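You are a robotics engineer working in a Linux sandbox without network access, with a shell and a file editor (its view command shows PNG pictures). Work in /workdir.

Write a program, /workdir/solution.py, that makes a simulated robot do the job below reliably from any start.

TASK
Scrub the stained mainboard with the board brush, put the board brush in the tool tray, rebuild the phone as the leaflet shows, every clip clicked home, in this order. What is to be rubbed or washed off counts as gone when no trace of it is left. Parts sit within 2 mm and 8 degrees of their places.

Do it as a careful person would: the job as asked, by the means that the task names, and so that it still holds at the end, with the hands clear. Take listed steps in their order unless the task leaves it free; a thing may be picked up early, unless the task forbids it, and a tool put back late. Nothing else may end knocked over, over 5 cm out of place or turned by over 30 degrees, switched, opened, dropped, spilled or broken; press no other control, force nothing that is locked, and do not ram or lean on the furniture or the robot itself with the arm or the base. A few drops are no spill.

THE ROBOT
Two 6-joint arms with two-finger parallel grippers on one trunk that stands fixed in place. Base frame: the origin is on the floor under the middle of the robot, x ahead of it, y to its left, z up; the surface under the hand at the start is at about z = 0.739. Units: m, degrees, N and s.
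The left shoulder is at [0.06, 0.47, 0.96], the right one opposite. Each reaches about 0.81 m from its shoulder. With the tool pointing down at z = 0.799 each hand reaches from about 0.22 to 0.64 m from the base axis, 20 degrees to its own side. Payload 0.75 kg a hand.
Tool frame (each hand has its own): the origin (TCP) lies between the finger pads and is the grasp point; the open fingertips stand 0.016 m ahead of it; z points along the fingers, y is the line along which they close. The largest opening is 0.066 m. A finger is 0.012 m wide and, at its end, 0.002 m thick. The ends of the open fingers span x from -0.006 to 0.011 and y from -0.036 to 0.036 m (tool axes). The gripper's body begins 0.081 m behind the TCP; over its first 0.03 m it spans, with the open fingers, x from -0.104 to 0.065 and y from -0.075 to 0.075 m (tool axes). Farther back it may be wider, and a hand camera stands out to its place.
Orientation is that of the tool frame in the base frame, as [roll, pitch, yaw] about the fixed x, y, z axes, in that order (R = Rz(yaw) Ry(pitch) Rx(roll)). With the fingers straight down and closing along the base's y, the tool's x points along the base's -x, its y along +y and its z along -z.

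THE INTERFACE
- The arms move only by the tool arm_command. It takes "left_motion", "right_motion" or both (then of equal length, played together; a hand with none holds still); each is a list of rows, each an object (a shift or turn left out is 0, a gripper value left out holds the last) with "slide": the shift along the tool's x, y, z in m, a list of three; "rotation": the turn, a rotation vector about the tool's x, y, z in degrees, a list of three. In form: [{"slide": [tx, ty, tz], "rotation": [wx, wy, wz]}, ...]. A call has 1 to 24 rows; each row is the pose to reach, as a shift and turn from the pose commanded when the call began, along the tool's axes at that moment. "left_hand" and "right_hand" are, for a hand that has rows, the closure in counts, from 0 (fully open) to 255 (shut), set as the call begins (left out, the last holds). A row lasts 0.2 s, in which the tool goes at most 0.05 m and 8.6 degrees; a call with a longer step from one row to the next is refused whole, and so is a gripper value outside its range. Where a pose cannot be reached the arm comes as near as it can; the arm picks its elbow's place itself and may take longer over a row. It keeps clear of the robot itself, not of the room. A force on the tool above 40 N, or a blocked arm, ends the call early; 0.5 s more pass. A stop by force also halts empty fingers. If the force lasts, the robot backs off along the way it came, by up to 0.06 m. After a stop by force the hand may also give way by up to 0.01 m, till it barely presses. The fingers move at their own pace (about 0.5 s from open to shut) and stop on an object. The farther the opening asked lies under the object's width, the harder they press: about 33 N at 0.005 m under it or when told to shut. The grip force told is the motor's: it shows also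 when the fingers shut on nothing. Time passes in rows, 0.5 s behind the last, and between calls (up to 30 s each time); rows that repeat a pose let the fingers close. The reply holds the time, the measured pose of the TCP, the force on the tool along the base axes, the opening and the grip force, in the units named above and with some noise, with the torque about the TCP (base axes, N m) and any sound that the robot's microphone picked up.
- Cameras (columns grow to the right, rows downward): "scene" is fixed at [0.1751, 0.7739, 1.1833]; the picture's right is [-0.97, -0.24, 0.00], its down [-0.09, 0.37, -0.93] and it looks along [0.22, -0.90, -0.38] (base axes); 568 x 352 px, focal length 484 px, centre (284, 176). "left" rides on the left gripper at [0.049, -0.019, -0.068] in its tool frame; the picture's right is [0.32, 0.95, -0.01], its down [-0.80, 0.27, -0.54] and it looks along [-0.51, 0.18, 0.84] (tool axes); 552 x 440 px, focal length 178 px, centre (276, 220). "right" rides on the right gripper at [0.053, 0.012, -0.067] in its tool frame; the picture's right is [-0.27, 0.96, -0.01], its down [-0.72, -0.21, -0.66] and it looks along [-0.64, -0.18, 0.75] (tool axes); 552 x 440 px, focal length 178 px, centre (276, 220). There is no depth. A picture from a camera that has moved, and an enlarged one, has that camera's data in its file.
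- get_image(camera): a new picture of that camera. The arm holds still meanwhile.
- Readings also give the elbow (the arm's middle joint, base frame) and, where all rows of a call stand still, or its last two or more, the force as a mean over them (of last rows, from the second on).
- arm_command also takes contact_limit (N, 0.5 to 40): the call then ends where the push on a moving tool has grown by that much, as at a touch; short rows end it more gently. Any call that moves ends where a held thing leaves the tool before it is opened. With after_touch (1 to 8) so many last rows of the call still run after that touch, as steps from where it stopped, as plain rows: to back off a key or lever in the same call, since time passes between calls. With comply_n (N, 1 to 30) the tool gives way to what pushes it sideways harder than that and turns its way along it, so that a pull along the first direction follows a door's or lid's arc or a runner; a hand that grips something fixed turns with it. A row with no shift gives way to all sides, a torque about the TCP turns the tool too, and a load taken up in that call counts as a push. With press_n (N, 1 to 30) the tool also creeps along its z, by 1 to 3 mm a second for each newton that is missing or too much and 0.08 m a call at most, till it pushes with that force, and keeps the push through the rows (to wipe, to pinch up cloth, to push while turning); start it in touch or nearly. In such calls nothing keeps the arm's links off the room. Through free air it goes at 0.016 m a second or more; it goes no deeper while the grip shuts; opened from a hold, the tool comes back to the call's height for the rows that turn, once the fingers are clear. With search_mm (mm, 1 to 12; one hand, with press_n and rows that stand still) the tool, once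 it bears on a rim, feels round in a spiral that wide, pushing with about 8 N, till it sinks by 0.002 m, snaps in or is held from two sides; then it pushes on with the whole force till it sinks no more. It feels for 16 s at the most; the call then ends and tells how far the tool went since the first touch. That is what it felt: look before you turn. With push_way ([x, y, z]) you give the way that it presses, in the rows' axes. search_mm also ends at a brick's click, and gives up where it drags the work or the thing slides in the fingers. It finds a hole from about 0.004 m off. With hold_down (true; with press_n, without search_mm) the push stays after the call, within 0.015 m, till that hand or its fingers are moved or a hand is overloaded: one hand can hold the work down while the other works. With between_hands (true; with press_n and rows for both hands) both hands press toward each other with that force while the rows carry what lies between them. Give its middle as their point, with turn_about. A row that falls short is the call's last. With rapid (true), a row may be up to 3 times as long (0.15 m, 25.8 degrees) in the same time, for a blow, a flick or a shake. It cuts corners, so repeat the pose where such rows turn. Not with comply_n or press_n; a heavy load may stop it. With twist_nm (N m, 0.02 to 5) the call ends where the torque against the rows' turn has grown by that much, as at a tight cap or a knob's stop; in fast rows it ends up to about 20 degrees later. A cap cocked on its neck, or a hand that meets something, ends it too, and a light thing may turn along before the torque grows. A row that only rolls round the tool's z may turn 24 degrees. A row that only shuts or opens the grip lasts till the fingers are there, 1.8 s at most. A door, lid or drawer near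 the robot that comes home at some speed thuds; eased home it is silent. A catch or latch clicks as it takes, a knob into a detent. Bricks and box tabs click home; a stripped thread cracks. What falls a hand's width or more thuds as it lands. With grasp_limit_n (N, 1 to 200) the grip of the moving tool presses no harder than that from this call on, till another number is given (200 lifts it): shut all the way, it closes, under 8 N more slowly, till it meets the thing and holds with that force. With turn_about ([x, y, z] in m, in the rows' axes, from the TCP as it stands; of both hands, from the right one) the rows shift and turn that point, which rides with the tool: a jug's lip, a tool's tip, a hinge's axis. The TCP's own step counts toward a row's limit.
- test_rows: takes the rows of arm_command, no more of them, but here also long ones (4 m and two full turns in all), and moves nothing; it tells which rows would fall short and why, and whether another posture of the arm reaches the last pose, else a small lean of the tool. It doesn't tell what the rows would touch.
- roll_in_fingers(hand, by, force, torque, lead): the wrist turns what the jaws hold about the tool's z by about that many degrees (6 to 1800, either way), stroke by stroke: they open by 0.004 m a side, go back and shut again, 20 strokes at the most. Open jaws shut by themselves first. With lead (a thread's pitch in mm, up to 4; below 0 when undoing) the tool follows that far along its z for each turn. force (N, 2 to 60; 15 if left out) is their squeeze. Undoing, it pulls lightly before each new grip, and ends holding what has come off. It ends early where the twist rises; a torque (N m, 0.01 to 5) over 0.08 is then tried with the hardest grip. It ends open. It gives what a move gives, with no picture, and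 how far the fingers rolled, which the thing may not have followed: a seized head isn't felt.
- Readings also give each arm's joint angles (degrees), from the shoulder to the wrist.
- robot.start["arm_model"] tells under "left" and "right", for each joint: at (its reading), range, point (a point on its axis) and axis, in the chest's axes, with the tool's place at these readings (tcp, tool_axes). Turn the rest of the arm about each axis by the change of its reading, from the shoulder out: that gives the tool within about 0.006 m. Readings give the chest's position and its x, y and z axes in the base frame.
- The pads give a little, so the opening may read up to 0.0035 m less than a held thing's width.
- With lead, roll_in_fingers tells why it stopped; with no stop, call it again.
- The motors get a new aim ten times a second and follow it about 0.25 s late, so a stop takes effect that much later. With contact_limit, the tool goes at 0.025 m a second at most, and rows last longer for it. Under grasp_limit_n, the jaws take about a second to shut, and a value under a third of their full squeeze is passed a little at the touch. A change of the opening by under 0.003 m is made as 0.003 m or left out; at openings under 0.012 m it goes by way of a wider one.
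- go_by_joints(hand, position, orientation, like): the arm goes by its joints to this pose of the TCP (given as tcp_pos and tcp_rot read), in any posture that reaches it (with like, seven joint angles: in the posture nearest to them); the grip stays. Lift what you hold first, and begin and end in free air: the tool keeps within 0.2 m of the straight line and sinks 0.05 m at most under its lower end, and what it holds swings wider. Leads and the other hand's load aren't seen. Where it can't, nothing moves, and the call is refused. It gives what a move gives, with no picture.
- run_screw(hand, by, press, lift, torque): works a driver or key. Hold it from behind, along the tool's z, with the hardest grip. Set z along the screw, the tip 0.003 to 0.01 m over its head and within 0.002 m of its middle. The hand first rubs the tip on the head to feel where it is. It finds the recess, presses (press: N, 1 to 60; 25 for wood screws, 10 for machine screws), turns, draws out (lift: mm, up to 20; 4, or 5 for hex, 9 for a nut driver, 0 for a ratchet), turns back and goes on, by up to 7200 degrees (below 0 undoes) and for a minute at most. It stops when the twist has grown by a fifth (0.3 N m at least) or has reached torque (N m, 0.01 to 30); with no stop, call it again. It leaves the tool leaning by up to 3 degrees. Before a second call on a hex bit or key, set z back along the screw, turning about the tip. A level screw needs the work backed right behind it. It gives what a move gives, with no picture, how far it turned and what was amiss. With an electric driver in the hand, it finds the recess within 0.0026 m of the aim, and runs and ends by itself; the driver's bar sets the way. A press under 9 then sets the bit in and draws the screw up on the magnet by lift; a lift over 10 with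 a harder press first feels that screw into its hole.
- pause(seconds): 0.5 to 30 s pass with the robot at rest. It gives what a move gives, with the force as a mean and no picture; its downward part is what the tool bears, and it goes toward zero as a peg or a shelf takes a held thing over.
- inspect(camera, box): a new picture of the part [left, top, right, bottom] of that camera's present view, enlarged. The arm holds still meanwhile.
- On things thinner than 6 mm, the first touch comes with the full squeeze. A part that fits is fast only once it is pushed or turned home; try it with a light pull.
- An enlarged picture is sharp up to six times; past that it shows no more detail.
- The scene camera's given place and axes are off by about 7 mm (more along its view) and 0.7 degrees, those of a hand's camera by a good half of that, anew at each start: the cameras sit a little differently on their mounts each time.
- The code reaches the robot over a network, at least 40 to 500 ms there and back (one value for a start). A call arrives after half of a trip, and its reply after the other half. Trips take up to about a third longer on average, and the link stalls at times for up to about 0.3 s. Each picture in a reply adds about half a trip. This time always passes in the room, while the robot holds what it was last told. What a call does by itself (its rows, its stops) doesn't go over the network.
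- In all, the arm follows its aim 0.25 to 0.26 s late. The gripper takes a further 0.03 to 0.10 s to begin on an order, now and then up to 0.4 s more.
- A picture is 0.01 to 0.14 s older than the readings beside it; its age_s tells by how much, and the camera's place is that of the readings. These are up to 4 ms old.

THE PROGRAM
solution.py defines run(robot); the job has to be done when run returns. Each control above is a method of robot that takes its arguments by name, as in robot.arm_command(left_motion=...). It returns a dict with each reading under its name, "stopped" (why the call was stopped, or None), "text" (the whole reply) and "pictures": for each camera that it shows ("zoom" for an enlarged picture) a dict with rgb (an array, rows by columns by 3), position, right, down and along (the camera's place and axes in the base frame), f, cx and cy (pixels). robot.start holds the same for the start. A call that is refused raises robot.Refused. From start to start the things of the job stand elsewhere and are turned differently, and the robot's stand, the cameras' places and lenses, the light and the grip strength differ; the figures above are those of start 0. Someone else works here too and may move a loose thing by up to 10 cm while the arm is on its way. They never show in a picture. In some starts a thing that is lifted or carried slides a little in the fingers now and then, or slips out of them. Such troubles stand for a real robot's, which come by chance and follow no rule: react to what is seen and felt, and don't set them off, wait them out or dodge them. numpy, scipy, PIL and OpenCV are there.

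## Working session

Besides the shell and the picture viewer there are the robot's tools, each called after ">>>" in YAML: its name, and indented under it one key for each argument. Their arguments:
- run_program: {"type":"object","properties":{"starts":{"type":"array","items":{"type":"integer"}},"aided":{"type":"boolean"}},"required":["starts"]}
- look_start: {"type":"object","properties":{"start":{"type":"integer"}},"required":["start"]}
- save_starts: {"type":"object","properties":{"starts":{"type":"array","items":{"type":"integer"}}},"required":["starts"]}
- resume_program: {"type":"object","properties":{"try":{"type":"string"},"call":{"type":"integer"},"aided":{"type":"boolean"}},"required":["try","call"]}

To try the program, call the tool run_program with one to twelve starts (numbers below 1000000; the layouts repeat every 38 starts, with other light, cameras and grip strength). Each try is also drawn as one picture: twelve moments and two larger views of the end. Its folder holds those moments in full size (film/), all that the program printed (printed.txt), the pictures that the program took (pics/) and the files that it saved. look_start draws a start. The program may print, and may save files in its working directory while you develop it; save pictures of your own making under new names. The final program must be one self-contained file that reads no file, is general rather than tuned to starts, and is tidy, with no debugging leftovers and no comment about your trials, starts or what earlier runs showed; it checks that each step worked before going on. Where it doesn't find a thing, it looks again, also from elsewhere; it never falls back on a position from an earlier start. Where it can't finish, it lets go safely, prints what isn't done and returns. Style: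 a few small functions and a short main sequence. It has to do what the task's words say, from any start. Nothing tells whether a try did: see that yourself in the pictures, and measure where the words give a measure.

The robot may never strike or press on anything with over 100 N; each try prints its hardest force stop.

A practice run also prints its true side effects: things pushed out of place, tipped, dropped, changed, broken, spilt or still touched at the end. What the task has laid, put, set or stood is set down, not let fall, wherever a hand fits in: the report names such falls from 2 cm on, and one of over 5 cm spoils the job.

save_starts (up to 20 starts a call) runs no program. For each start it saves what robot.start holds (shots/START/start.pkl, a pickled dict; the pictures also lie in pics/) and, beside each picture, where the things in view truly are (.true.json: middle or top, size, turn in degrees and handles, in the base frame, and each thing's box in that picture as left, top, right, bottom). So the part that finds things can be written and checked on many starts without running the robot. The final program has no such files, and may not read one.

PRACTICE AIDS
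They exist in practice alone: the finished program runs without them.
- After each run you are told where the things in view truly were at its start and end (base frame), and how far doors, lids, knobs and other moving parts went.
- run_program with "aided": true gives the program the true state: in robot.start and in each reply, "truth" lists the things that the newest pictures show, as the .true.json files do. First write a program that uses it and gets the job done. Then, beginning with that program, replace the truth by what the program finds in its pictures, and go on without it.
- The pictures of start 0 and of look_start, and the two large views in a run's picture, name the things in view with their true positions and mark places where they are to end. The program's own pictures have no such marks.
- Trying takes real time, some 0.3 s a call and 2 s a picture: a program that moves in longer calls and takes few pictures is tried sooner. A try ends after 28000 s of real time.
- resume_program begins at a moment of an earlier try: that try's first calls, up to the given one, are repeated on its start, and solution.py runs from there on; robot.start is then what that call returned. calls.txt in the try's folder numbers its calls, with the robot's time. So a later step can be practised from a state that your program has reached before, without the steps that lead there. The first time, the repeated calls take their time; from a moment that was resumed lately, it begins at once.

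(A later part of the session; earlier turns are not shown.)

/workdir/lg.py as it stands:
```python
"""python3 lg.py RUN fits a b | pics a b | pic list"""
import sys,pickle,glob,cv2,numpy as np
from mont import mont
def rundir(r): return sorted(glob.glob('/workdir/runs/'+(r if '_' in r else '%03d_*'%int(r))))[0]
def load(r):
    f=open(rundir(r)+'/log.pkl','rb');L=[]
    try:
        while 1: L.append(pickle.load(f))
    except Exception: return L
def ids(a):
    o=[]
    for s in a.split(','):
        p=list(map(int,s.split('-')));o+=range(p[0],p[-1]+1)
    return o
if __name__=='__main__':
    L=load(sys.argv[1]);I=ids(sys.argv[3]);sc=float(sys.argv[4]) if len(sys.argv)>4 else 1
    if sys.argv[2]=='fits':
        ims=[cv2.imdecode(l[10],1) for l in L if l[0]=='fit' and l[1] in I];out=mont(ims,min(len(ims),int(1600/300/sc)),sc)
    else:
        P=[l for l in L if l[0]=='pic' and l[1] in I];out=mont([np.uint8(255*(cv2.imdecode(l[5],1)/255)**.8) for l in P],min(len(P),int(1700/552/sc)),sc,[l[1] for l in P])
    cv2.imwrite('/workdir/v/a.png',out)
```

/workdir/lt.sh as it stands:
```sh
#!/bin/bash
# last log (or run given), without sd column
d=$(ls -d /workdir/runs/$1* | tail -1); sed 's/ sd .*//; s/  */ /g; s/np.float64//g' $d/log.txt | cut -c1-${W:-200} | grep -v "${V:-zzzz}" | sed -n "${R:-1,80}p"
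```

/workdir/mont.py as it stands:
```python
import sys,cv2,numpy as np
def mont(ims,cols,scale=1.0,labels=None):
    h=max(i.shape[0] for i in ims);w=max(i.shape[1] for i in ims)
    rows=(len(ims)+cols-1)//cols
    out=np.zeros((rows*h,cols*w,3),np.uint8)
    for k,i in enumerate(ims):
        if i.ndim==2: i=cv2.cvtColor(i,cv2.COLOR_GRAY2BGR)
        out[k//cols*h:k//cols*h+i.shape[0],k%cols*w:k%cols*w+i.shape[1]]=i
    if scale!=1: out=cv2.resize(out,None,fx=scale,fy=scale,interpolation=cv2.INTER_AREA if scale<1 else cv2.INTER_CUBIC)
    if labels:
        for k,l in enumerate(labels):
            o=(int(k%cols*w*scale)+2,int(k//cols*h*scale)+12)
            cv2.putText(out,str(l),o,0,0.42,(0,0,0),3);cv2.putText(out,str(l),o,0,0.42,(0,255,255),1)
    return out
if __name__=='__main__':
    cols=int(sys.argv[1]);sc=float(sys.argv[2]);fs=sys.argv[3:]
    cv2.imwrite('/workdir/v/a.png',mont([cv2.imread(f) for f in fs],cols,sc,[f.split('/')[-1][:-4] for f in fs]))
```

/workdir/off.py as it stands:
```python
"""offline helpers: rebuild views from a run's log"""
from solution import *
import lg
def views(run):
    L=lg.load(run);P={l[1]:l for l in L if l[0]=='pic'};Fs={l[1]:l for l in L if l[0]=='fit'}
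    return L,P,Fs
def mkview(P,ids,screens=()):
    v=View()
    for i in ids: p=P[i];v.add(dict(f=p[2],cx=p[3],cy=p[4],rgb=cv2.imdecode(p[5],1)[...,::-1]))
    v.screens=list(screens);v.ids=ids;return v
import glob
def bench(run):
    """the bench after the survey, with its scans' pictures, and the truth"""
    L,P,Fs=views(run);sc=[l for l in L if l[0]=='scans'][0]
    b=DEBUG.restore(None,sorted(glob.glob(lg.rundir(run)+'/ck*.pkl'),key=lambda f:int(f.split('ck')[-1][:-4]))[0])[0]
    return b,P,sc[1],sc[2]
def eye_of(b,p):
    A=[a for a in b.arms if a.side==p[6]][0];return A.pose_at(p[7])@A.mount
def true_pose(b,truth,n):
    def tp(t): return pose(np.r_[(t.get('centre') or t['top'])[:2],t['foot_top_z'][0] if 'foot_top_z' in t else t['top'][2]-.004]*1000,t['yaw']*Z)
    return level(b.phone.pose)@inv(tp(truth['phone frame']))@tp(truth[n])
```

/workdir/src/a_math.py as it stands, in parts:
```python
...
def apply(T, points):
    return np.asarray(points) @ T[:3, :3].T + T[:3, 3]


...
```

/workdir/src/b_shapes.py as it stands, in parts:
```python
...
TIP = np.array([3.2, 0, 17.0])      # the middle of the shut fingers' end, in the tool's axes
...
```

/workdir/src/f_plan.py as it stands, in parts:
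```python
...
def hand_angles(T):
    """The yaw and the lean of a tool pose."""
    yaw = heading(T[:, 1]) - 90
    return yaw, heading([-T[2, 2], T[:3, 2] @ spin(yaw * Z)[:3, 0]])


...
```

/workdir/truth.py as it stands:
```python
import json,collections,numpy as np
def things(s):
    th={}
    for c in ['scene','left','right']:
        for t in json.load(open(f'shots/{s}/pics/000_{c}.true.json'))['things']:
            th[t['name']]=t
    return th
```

```bash
cd /workdir && ls runs | tail -5; ls runs/031_start35 runs/031_start36 | head -60; V=' fit \|steer\|TEXT' R=1,40 W=170 ./lt.sh 031_start36
```

```text
030_start53
030_start71
030_start9
031_start35
031_start36
runs/031_start35:
calls.txt
ck264.pkl
film
film.png
log.pkl
log.txt
pics
printed.txt
room169.png
solution.py

runs/031_start36:
calls.txt
ck264.pkl
film
film.png
log.pkl
log.txt
pics
printed.txt
room169.png
room315.png
solution.py
[9 6s] phone? 0.29487595 [ 475.7 67.86 748.6 0. 0. -105.6 ]
[42 50s] cal [ 0.09 0.44 -0.69 -1.45 1.9 -0.64 -0.01 -0.68 -0.28 -0.03 -0.35 -1.01 0.11 1.24 -5.11 0.32 -0.06 0.07] 743.2668317710215 [ 473.07 66.33 763.31 -0. 0. -105.47
[75 93s] cal [-0.49 -0.2 -0.09 1.78 1.16 0.14 0.05 -0.05 0.15 -0.17 0.06 -0.04 0.66 1.15 -2.4 -0.29 -0.13 -0.42] 744.0883799300447 [ 470.3 67.54 764.13 0.03 0.01 -105.21]
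[169 160s] cpu 24.345217545
[185 160s] keepout 100 [330, 330, 330, 330]
[201 160s] keepout 0 [255.0, 240.0, 225.0, 105.0]
[217 160s] keepout -150 [255.0, 240.0, 240.0, 105.0]
[233 160s] keepout -300 [240.0, 255.0, 240.0, 105.0]
[249 160s] keepout -450 [240.0, 255.0, 255.0, 105.0]
[249 160s] every row is in reach
[249 160s] right hand would fall short: row 1 (row 1: the arm would meet the robot's body; short by 0.039 m and 10.0 degrees; no clear posture reaches the last pose from 
[258 183s] INSPECT 18 stained mainboard h280 score 1.34 like 0.64 [401.1 381.3 17.9] off 1 tilt 1 yaw -80 true [403. 383.] 0 -81.0
[264 192s] INSPECT 19 stained mainboard h88 score 1.35 like 0.63 [400.8 381.5 16.1] off 0 tilt 1 yaw -80 true [403. 383.] 0 -81.0
[264 192s] cpu 32.083821681
[264 192s] CHECKPOINT board
[270 205s] INSPECT 20 board brush h280 score 1.41 like 0.71 [286.9 139.9 19. ] off 3 tilt 163 yaw -71 true [294. 141.] 0 -71.0
[276 215s] INSPECT 21 board brush h134 score 1.46 like 0.79 [291.8 139.9 1.3] off 2 tilt 9 yaw -70 true [294. 141.] 0 -71.0
[276 215s] plan board brush left direct [-70. 0.] [-20. 0.] 6.4 cost 0.3
[292 232s] before [-0.15 0.84 -1.24 0.91 0.13 -0.48] [ 3.6 -5.4 -4.5]
[293 235s] opening 10.4 6.4
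[295 237s] TROUBLE the board brush sits askew in the fingers
[308 252s] INSPECT 27 board brush h134 score 1.42 like 0.74 [334.8 144.1 18.9] off 3 tilt 168 yaw -60 true [341. 144.] 0 -60.0
[315 259s] plan board brush left STOP [-59. -25.] [-38. 35.] 6.4 cost 16.9
[336 280s] before [-1.55 0.34 2.23 2.27 1.08 0.57] [ 8.1 -9.8 -5.5]
[337 284s] opening 10.3 6.4
[352 302s] INSPECT 33 board brush h134 score 0.68 like 0.5 [534.6 84.1 112.2] off 34 tilt 153 yaw -48 true [587. 78.] 173 -45.0
[365 317s] INSPECT 34 board brush h280 score 0.77 like 0.49 [547.2 103.4 55. ] off 24 tilt 169 yaw -42 true [587. 78.] 173 -45.0
[371 328s] INSPECT 35 board brush h280 score 0.83 like 0.54 [585.4 70.8 34.9] off 42 tilt 174 yaw -47 true [587. 78.] 173 -45.0
[384 347s] INSPECT 36 board brush h280 score 0.79 like 0.58 [541.4 90.8 76.6] off 22 tilt 165 yaw -43 true [587. 78.] 173 -45.0
[390 358s] INSPECT 37 board brush h280 score 0.63 like 0.43 [549.5 110.4 32.6] off 29 tilt 157 yaw -57 true [587. 78.] 173 -45.0
[486 440s] INSPECT 38 board brush h280 score 0.76 like 0.59 [546.9 89.8 49.1] off 28 tilt 13 yaw -45 true [587. 78.] 173 -45.0
[492 452s] INSPECT 39 board brush h280 score 0.68 like 0.49 [548.5 119.5 57.3] off 14 tilt 176 yaw -42 true [587. 78.] 173 -45.0
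[498 463s] INSPECT 40 board brush h280 score 1.26 like 0.59 [580.4 81.9 30.7] off 6 tilt 169 yaw -44 true [587. 78.] 173 -45.0
[504 473s] INSPECT 41 board brush h134 score 1.02 like 0.65 [552.5 130.3 112. ] off 54 tilt 136 yaw -49 true [587. 78.] 173 -45.0
[511 489s] TROUBLE stopped in row 13 (right hand): the arm was blocked (hand on something outside); the commanded pose is now the measured one
[523 504s] INSPECT 42 board brush h134 score 0.66 like 0.5 [558.8 82.3 45.1] off 13 tilt 8 yaw -51 true [587. 78.] 173 -45.0
[536 519s] INSPECT 43 board brush h280 score 0.79 like 0.49 [546.7 103. 51.9] off 24 tilt 167 yaw -42 true [587. 78.] 173 -45.0
[542 530s] INSPECT 44 board brush h280 score 1.26 like 0.59 [580.1 81.9 31. ] off 6 tilt 169 yaw -44 true [587. 78.] 173 -45.0
[548 540s] INSPECT 45 board brush h134 score 0.88 like 0.65 [565.4 104.3 48.1] off 25 tilt 169 yaw -41 true [587. 78.] 173 -45.0
[561 559s] INSPECT 46 board brush h280 score 1.26 like 0.58 [580.2 81.4 30.4] off 10 tilt 169 yaw -44 true [587. 78.] 173 -45.0
```

View /workdir/start0/pics/000_scene.png

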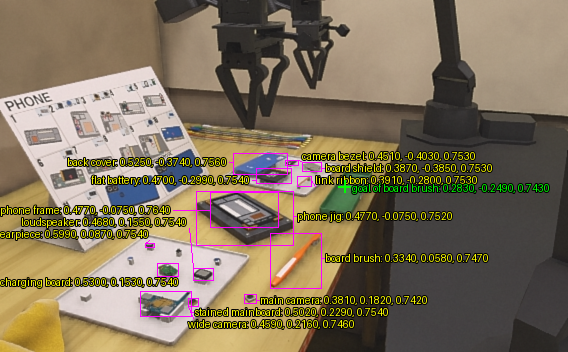

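```bash
cd /workdir && python3 - <<'E'
import cv2,numpy as np,lg
from mont import mont
ims=[cv2.imread(f) for f in ['runs/031_start35/room169.png','runs/031_start36/room169.png','runs/031_start36/room315.png']]
print(ims[0].shape)
cv2.imwrite('v/a.png',np.hstack([cv2.resize(i,None,fx=2.6,fy=2.6,interpolation=cv2.INTER_NEAREST) for i in ims]))
L=lg.load('031_start36')
for l in L:
    if l[0]=='fit' and 20<=l[1]<=27: print(l[1],l[2],l[3])
E
```

```text
(178, 178, 3)
20 board brush [[106], [107]]
21 board brush [[108], [109]]
22 board brush [110, 111]
23 board brush [112, 113]
24 board brush [114]
25 board brush [115]
26 board brush [116]
27 board brush [[117], [118]]
```

View /workdir/v/a.png

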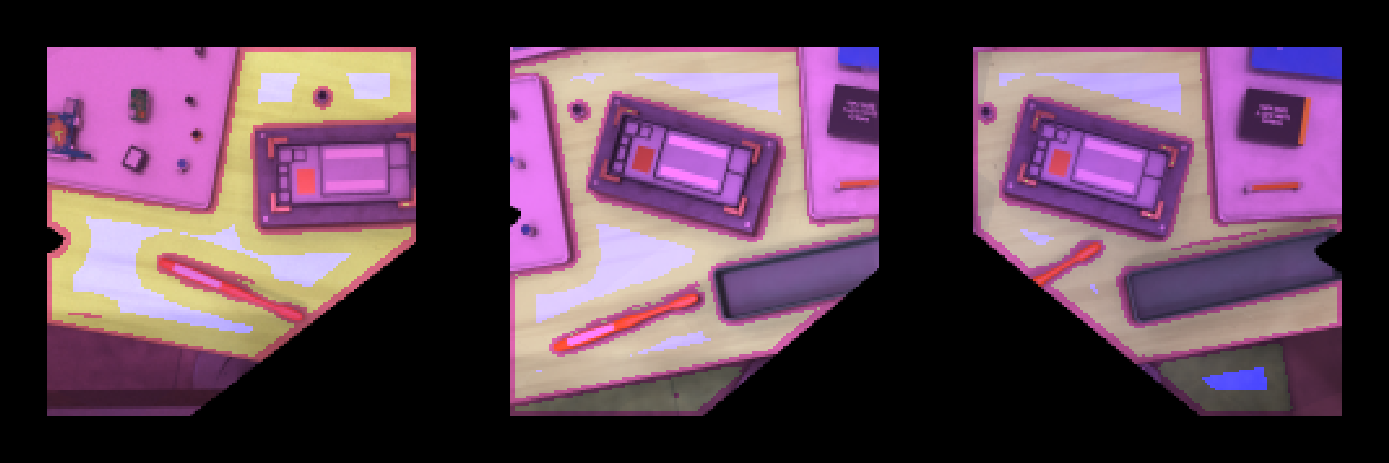

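```bash
cd /workdir && python3 lg.py 031_start36 pics 108,109,112,113,114,116 0.9
```

```text
(no output)
```

View /workdir/v/a.png

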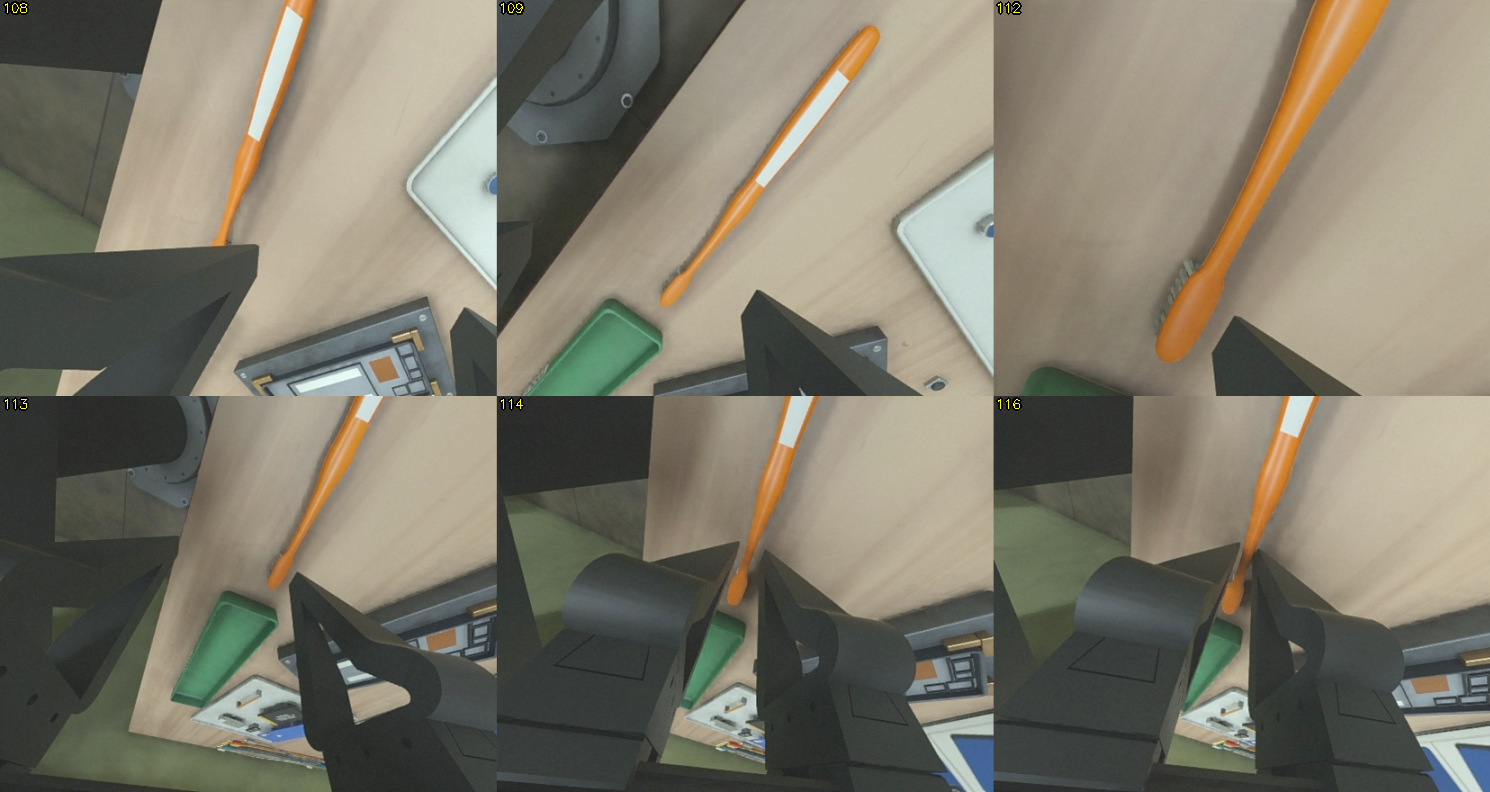

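```bash
cd /workdir && python3 - <<'E'
from truth import things
import numpy as np
t=things(36)
for n in t:
    if any(k in n for k in ('brush','tool','stain')): print(t[n])
print(list(t))
print('start: brush xy yaw tilt | board xy yaw | tray xy yaw size | phone')
for s in range(38):
    t=things(s)
    def f(n):
        if n not in t: return '   -   '
        a=t[n];c=a.get('centre') or a.get('top');return '%4d %4d %4s'%(c[0]*1000,c[1]*1000,int(a.get('yaw',0)))
    print(s,f('board brush'),'|',f('stained mainboard'),'|',f('tool tray'),'|',f('phone frame'))
E
```

```text
{'name': 'board brush', 'centre': [0.294, 0.141, 0.752], 'size': [0.179, 0.015, 0.016], 'yaw': -71.0, 'tilt': 0, 'foot_top_z': [0.744, 0.76], 'box': [299, 46, 439, 150]}
{'name': 'stained mainboard', 'centre': [0.403, 0.383, 0.759], 'size': [0.059, 0.064, 0.003], 'yaw': -81.0, 'tilt': 0, 'foot_top_z': [0.757, 0.761], 'box': [533, 115, 552, 158]}
{'name': 'tool tray', 'centre': [0.35, -0.09, 0.755], 'size': [0.247, 0.061, 0.021], 'yaw': -78.0, 'tilt': 0, 'foot_top_z': [0.744, 0.765], 'box': [149, 135, 291, 232]}
['board brush', 'stained mainboard', 'tool tray', 'charging board', 'flat battery', 'wide camera', 'loudspeaker', 'link ribbon', 'board shield', 'fingerprint sensor', 'back cover', 'camera bezel', 'phone frame', 'phone jig', 'small parts tray']
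start: brush xy yaw tilt | board xy yaw | tray xy yaw size | phone
0  334   58 -104 |  502  229  -98 |  283 -249  -96 |  477  -75  -39
1  291   55  -92 |  447  250  -88 |  309 -192  -97 |  497  -49  -80
2  330  -20  -95 |  451  106 -101 |  240 -353 -109 |  453 -208  -54
3  353   62  -96 |  478  267  -94 |  338 -188  -82 |  517  -41 -144
4  410  143  -89 |  505  328  -89 |  396 -142  -92 |  549    8 -111
5  395   81 -105 |  546  259 -101 |  334 -171  -96 |  531  -63  -47
6  297  164  -87 |  393  324  -68 |  363 -141  -81 |  486   45  -78
7  303   71  -95 |  486  209  -96 |  279 -234 -103 |  473  -94  -88
8  315  104  -83 |  425  298  -79 |  315 -170  -87 |  489    1  -89
9  331   48  -60 |  418  248  -82 |  354 -233  -76 |  486  -50  -74
10  330  110  -90 |  479  257  -89 |  326 -182  -95 |  495  -48  -80
11  372  144  -94 |  466  304  -88 |  333 -143  -95 |  497  -18  -84
12  428   74  -98 |  563  269  -90 |  398 -201 -103 |  570  -39  -83
13  337   76  -79 |  466  216  -95 |  298 -232  -91 |  466  -87 -151
14  376   57  -95 |  497  239  -87 |  367 -202  -92 |  539  -73  -74
15  303   51  -82 |  389  270  -74 |  358 -179  -80 |    -   
16  386   91  -90 |  505  310  -87 |  391 -138  -87 |  544    4 -101
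17  315   80  -81 |  403  311  -74 |  369 -181  -73 |  523   21 -101
18  330  -40  -66 |  328  178  -56 |  422 -287  -58 |  520  -65 -116
19  340  102  -76 |  414  317  -78 |  381 -151  -83 |  513   20  -41
20  293   53 -102 |  386  283  -80 |  320 -179  -81 |    -   
21  343   25  -80 |  431  245  -79 |  388 -216  -85 |  527  -57  -99
22  361   20 -105 |  488  198  -96 |  299 -272 -100 |  470 -111  -64
23  267  131  -79 |  356  355  -73 |  348 -111  -83 |    -   
24  260   66  -80 |  385  223  -79 |  313 -239  -83 |  466  -73  -87
25  343  107  -71 |  423  325  -83 |  363 -157  -82 |  507   25  -99
26  303  -33  -89 |  416  174  -94 |  226 -281  -95 |  426 -143  -91
27  285   66  -94 |  426  240  -93 |  287 -187  -99 |  459  -74  -95
28  338   70 -124 |  472  273  -90 |  328 -196  -86 |  508  -37 -108
29  339   30  -89 |  527  224  -87 |  390 -263  -91 |  567  -82 -137
30  320  124  -86 |  407  344  -74 |  380 -159  -81 |    -   
31  337  165  -85 |  485  361  -85 |  396  -81 -102 |  551   54  -97
32  304  156  -99 |  412  359  -84 |  336 -119  -90 |  486   47 -135
33  390  151  -88 |  478  352  -83 |  400 -128  -90 |  542   46  -76
34  323   41 -101 |  495  187  -97 |  258 -234 -104 |  449 -111 -103
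35  285  -37 -112 |  471  143 -100 |  224 -307  -99 |  414 -167  -88
36  294  141  -71 |  403  383  -81 |  350  -90  -78 |  474   69 -105
37  313   52 -109 |  484  215  -99 |  263 -209 -101 |  456 -100 -126
```

```bash
cd /workdir && python3 - <<'E'
from off import *
L=lg.load('031_start36')
for l in L:
    if l[0]=='move' and 498<=l[1]<=513: print(l[1],l[2],np.round(l[4]),np.round(l[5]),np.round(apply(l[6],TIP)),np.round(hand_angles(l[6])))
E
grep -n "TROUBLE\|TEXT" runs/031_start36/log.txt | cut -c1-220 | head -12;  sed -n '505,512p' runs/031_start36/calls.txt | cut -c1-200; cat runs/031_start36/printed.txt | tail -5 | cut -c1-300
```

```text
499 left [ 28.  38.  61.   2.  60. -10.] [-10.   6.  -3.] [585. 185. 907.] [-36.  20.]
502 left [44. 38. 62. -4. 59.  7.] [-8.  8. -2.] [497.  64. 906.] [-37.  20.]
505 left [44. 38. 62. -4. 60.  7.] [-5.  5. -4.] [497.  65. 906.] [-37.  20.]
508 right [22. 18. 70. -5. 67. 16.] [-12.  -5.  -4.] [ 564. -286. 1042.] [ 8. 25.]
511 right [  0.  20.  66.  11.  70. -17.] [8. 1. 4.] [ 602. -431. 1047.] [18. 25.]
512 right [  0.  20.  66.  11.  69. -17.] [ 7. -0.  4.] [ 602. -431. 1047.] [18. 25.]
513 right [  0.  20.  64.  11.  71. -17.] [-5.  0. -6.] [ 601. -431. 1057.] [18. 25.]
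45:[295 237s] TROUBLE the board brush sits askew in the fingers
70:[511 489s]   TEXT ['stopped in row 13 (right hand): the arm was blocked (hand on something outside); the commanded pose is now the measured one']
71:[511 489s] TROUBLE stopped in row 13 (right hand): the arm was blocked (hand on something outside); the commanded pose is now the measured one
79:[640 637s]   TEXT ['stopped in row 15 (right hand): the force on the tool passed its limit at 40 N (the readings are from after the stop); the commanded pose is now the measured one']
80:[640 637s] TROUBLE stopped in row 15 (right hand): the force on the tool passed its limit at 40 N (the readings are from after the stop); the commanded pose is now the measured one
92:[823 861s]   TEXT ['stopped in row 13 (right hand): the arm was blocked (hand on something outside); the commanded pose is now the measured one']
93:[823 861s] TROUBLE stopped in row 13 (right hand): the arm was blocked (hand on something outside); the commanded pose is now the measured one
103:[995 1064s]   TEXT ['stopped in row 13 (right hand): the arm was blocked (hand on something outside); the commanded pose is now the measured one']
104:[995 1064s] TROUBLE stopped in row 13 (right hand): the arm was blocked (hand on something outside); the commanded pose is now the measured one
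115:[1172 1277s]   TEXT ['stopped in row 13 (right hand): the arm was blocked (hand on something outside); the commanded pose is now the measured one']
116:[1172 1277s] TROUBLE stopped in row 13 (right hand): the arm was blocked (hand on something outside); the commanded pose is now the measured one
127:[1349 1490s]   TEXT ['stopped in row 13 (right hand): the arm was blocked; the commanded pose is now the measured one']
505 478.7 s arm_command
506 480.6 s go_by_joints
507 481.8 s go_by_joints
508 485.0 s arm_command
509 486.0 s pause
510 486.1 s inspect
511 489.1 s arm_command
512 490.3 s arm_command
    self.send([self.lead(q, way) for q, way in zip(path, ways)], **options)
    ~~~~~~~~~^^^^^^^^^^^^^^^^^^^^^^^^^^^^^^^^^^^^^^^^^^^^^^^^^^^^^^^^^^^^^^
  File "solution.py", line 981, in send
    raise Trouble(self.reply["stopped"])
<run_path>.Trouble: stopped in row 13 (right hand): the force on the tool passed its limit at 40 N (the readings are from after the stop); the commanded pose is now the measured one
```

```bash
cd /workdir && python3 - <<'E'
from truth import things
import numpy as np
names=set()
for s in range(38): names|=set(things(s))
print(sorted(names))
for n in sorted(names):
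    P=np.array([[*(things(s)[n].get('centre') or things(s)[n].get('top'))[:2],*things(s)[n].get('size',[0,0,0]),things(s)[n].get('yaw',0)] for s in range(38) if n in things(s)])
    if P[:,4].max()>0.025: print(n,len(P),'x',P[:,0].min(),P[:,0].max(),'y',P[:,1].min(),P[:,1].max(),'size',P[:,2:5].mean(0).round(3),'yaw',P[:,5].min(),P[:,5].max())
for s in range(38):
    t=things(s);o=[]
    for n in t:
        if t[n].get('size',[0,0,0])[2]>.1: o.append((n,t[n]['centre'][:2],t[n]['yaw']))
    print(s,o)
E
```

```text
['back cover', 'board brush', 'board shield', 'camera bezel', 'charging board', 'coin motor', 'earpiece', 'fingerprint sensor', 'flat battery', 'large parts tray', 'link ribbon', 'loudspeaker', 'main camera', 'phone frame', 'phone jig', 'screen cloth', 'selfie camera', 'small parts tray', 'stained mainboard', 'tool tray', 'wide camera']
phone jig 24 x 0.414 0.57 y -0.208 0.069 size [0.194 0.11  0.026] yaw -135.0 -39.0Traceback (most recent call last):
  File "<stdin>", line 7, in <module>
ValueError: setting an array element with a sequence. The requested array has an inhomogeneous shape after 1 dimensions. The detected shape was (38,) + inhomogeneous part.
```

View /workdir/runs/031_start36/film.png

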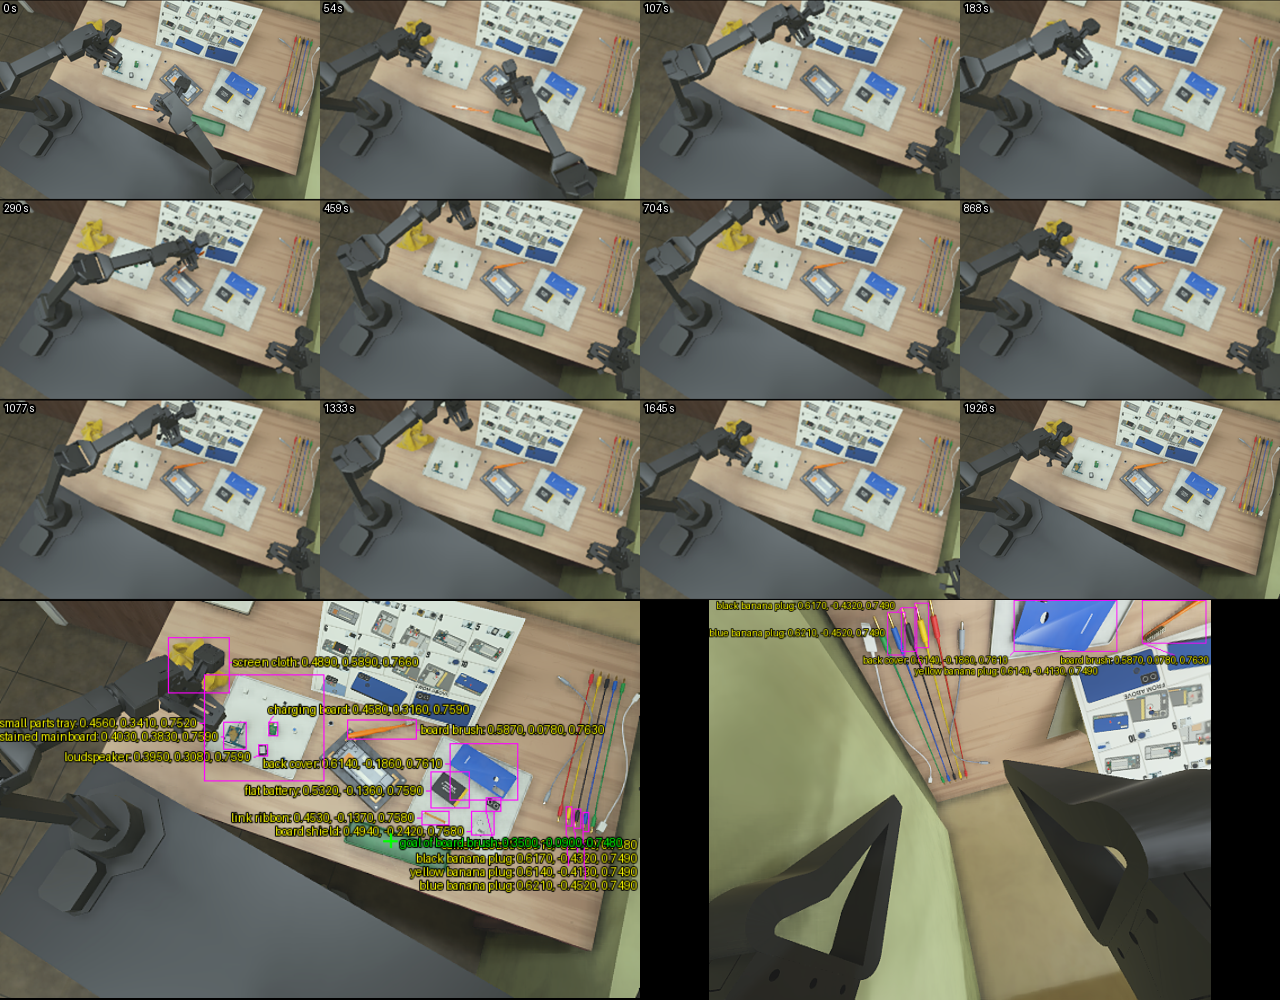

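```bash
cd /workdir
python3 - <<'E'
from truth import things
import numpy as np
R={}
for s in range(38):
    t=things(s)
    if 'phone frame' not in t: continue
    c=np.array(t['phone frame']['centre'][:2])
    for n in t: R.setdefault(n,[]).append(1000*(np.array((t[n].get('centre') or t[n]['top'])[:2])-c))
for n,P in R.items():
    P=np.array(P);print('%-20s %2d x %4d %4d  y %4d %4d'%(n,len(P),P[:,0].min(),P[:,0].max(),P[:,1].min(),P[:,1].max()))
E
python3 lg.py 031_start36 pics 104,105 1.2
```

```text
board brush          34 x -227 -108  y   25  188
stained mainboard    34 x -192   56  y  243  322
tool tray            34 x -213  -98  y -221 -108
earpiece              5 x   69  147  y  161  195
charging board       34 x -113   83  y  203  254
flat battery         34 x  -42  111  y -234 -190
main camera          25 x -234  129  y   -3  440
wide camera          24 x -282   59  y   -4  435
loudspeaker          34 x -166   20  y  165  251
link ribbon          34 x -123   51  y -261 -179
board shield         34 x -118  145  y -356 -279
fingerprint sensor   29 x -140   15  y  125  202
back cover           34 x   24  205  y -302 -189
camera bezel         34 x  -54  188  y -333 -273
phone frame          34 x    0    0  y    0    0
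phone jig            24 x    0    0  y    0    0
small parts tray     21 x -127   93  y  226  272
coin motor            4 x  -10   63  y  166  243
selfie camera         4 x  -31   45  y  180  241
large parts tray      5 x  -41   45  y -279 -254
screen cloth          1 x -186 -186  y  470  470
```

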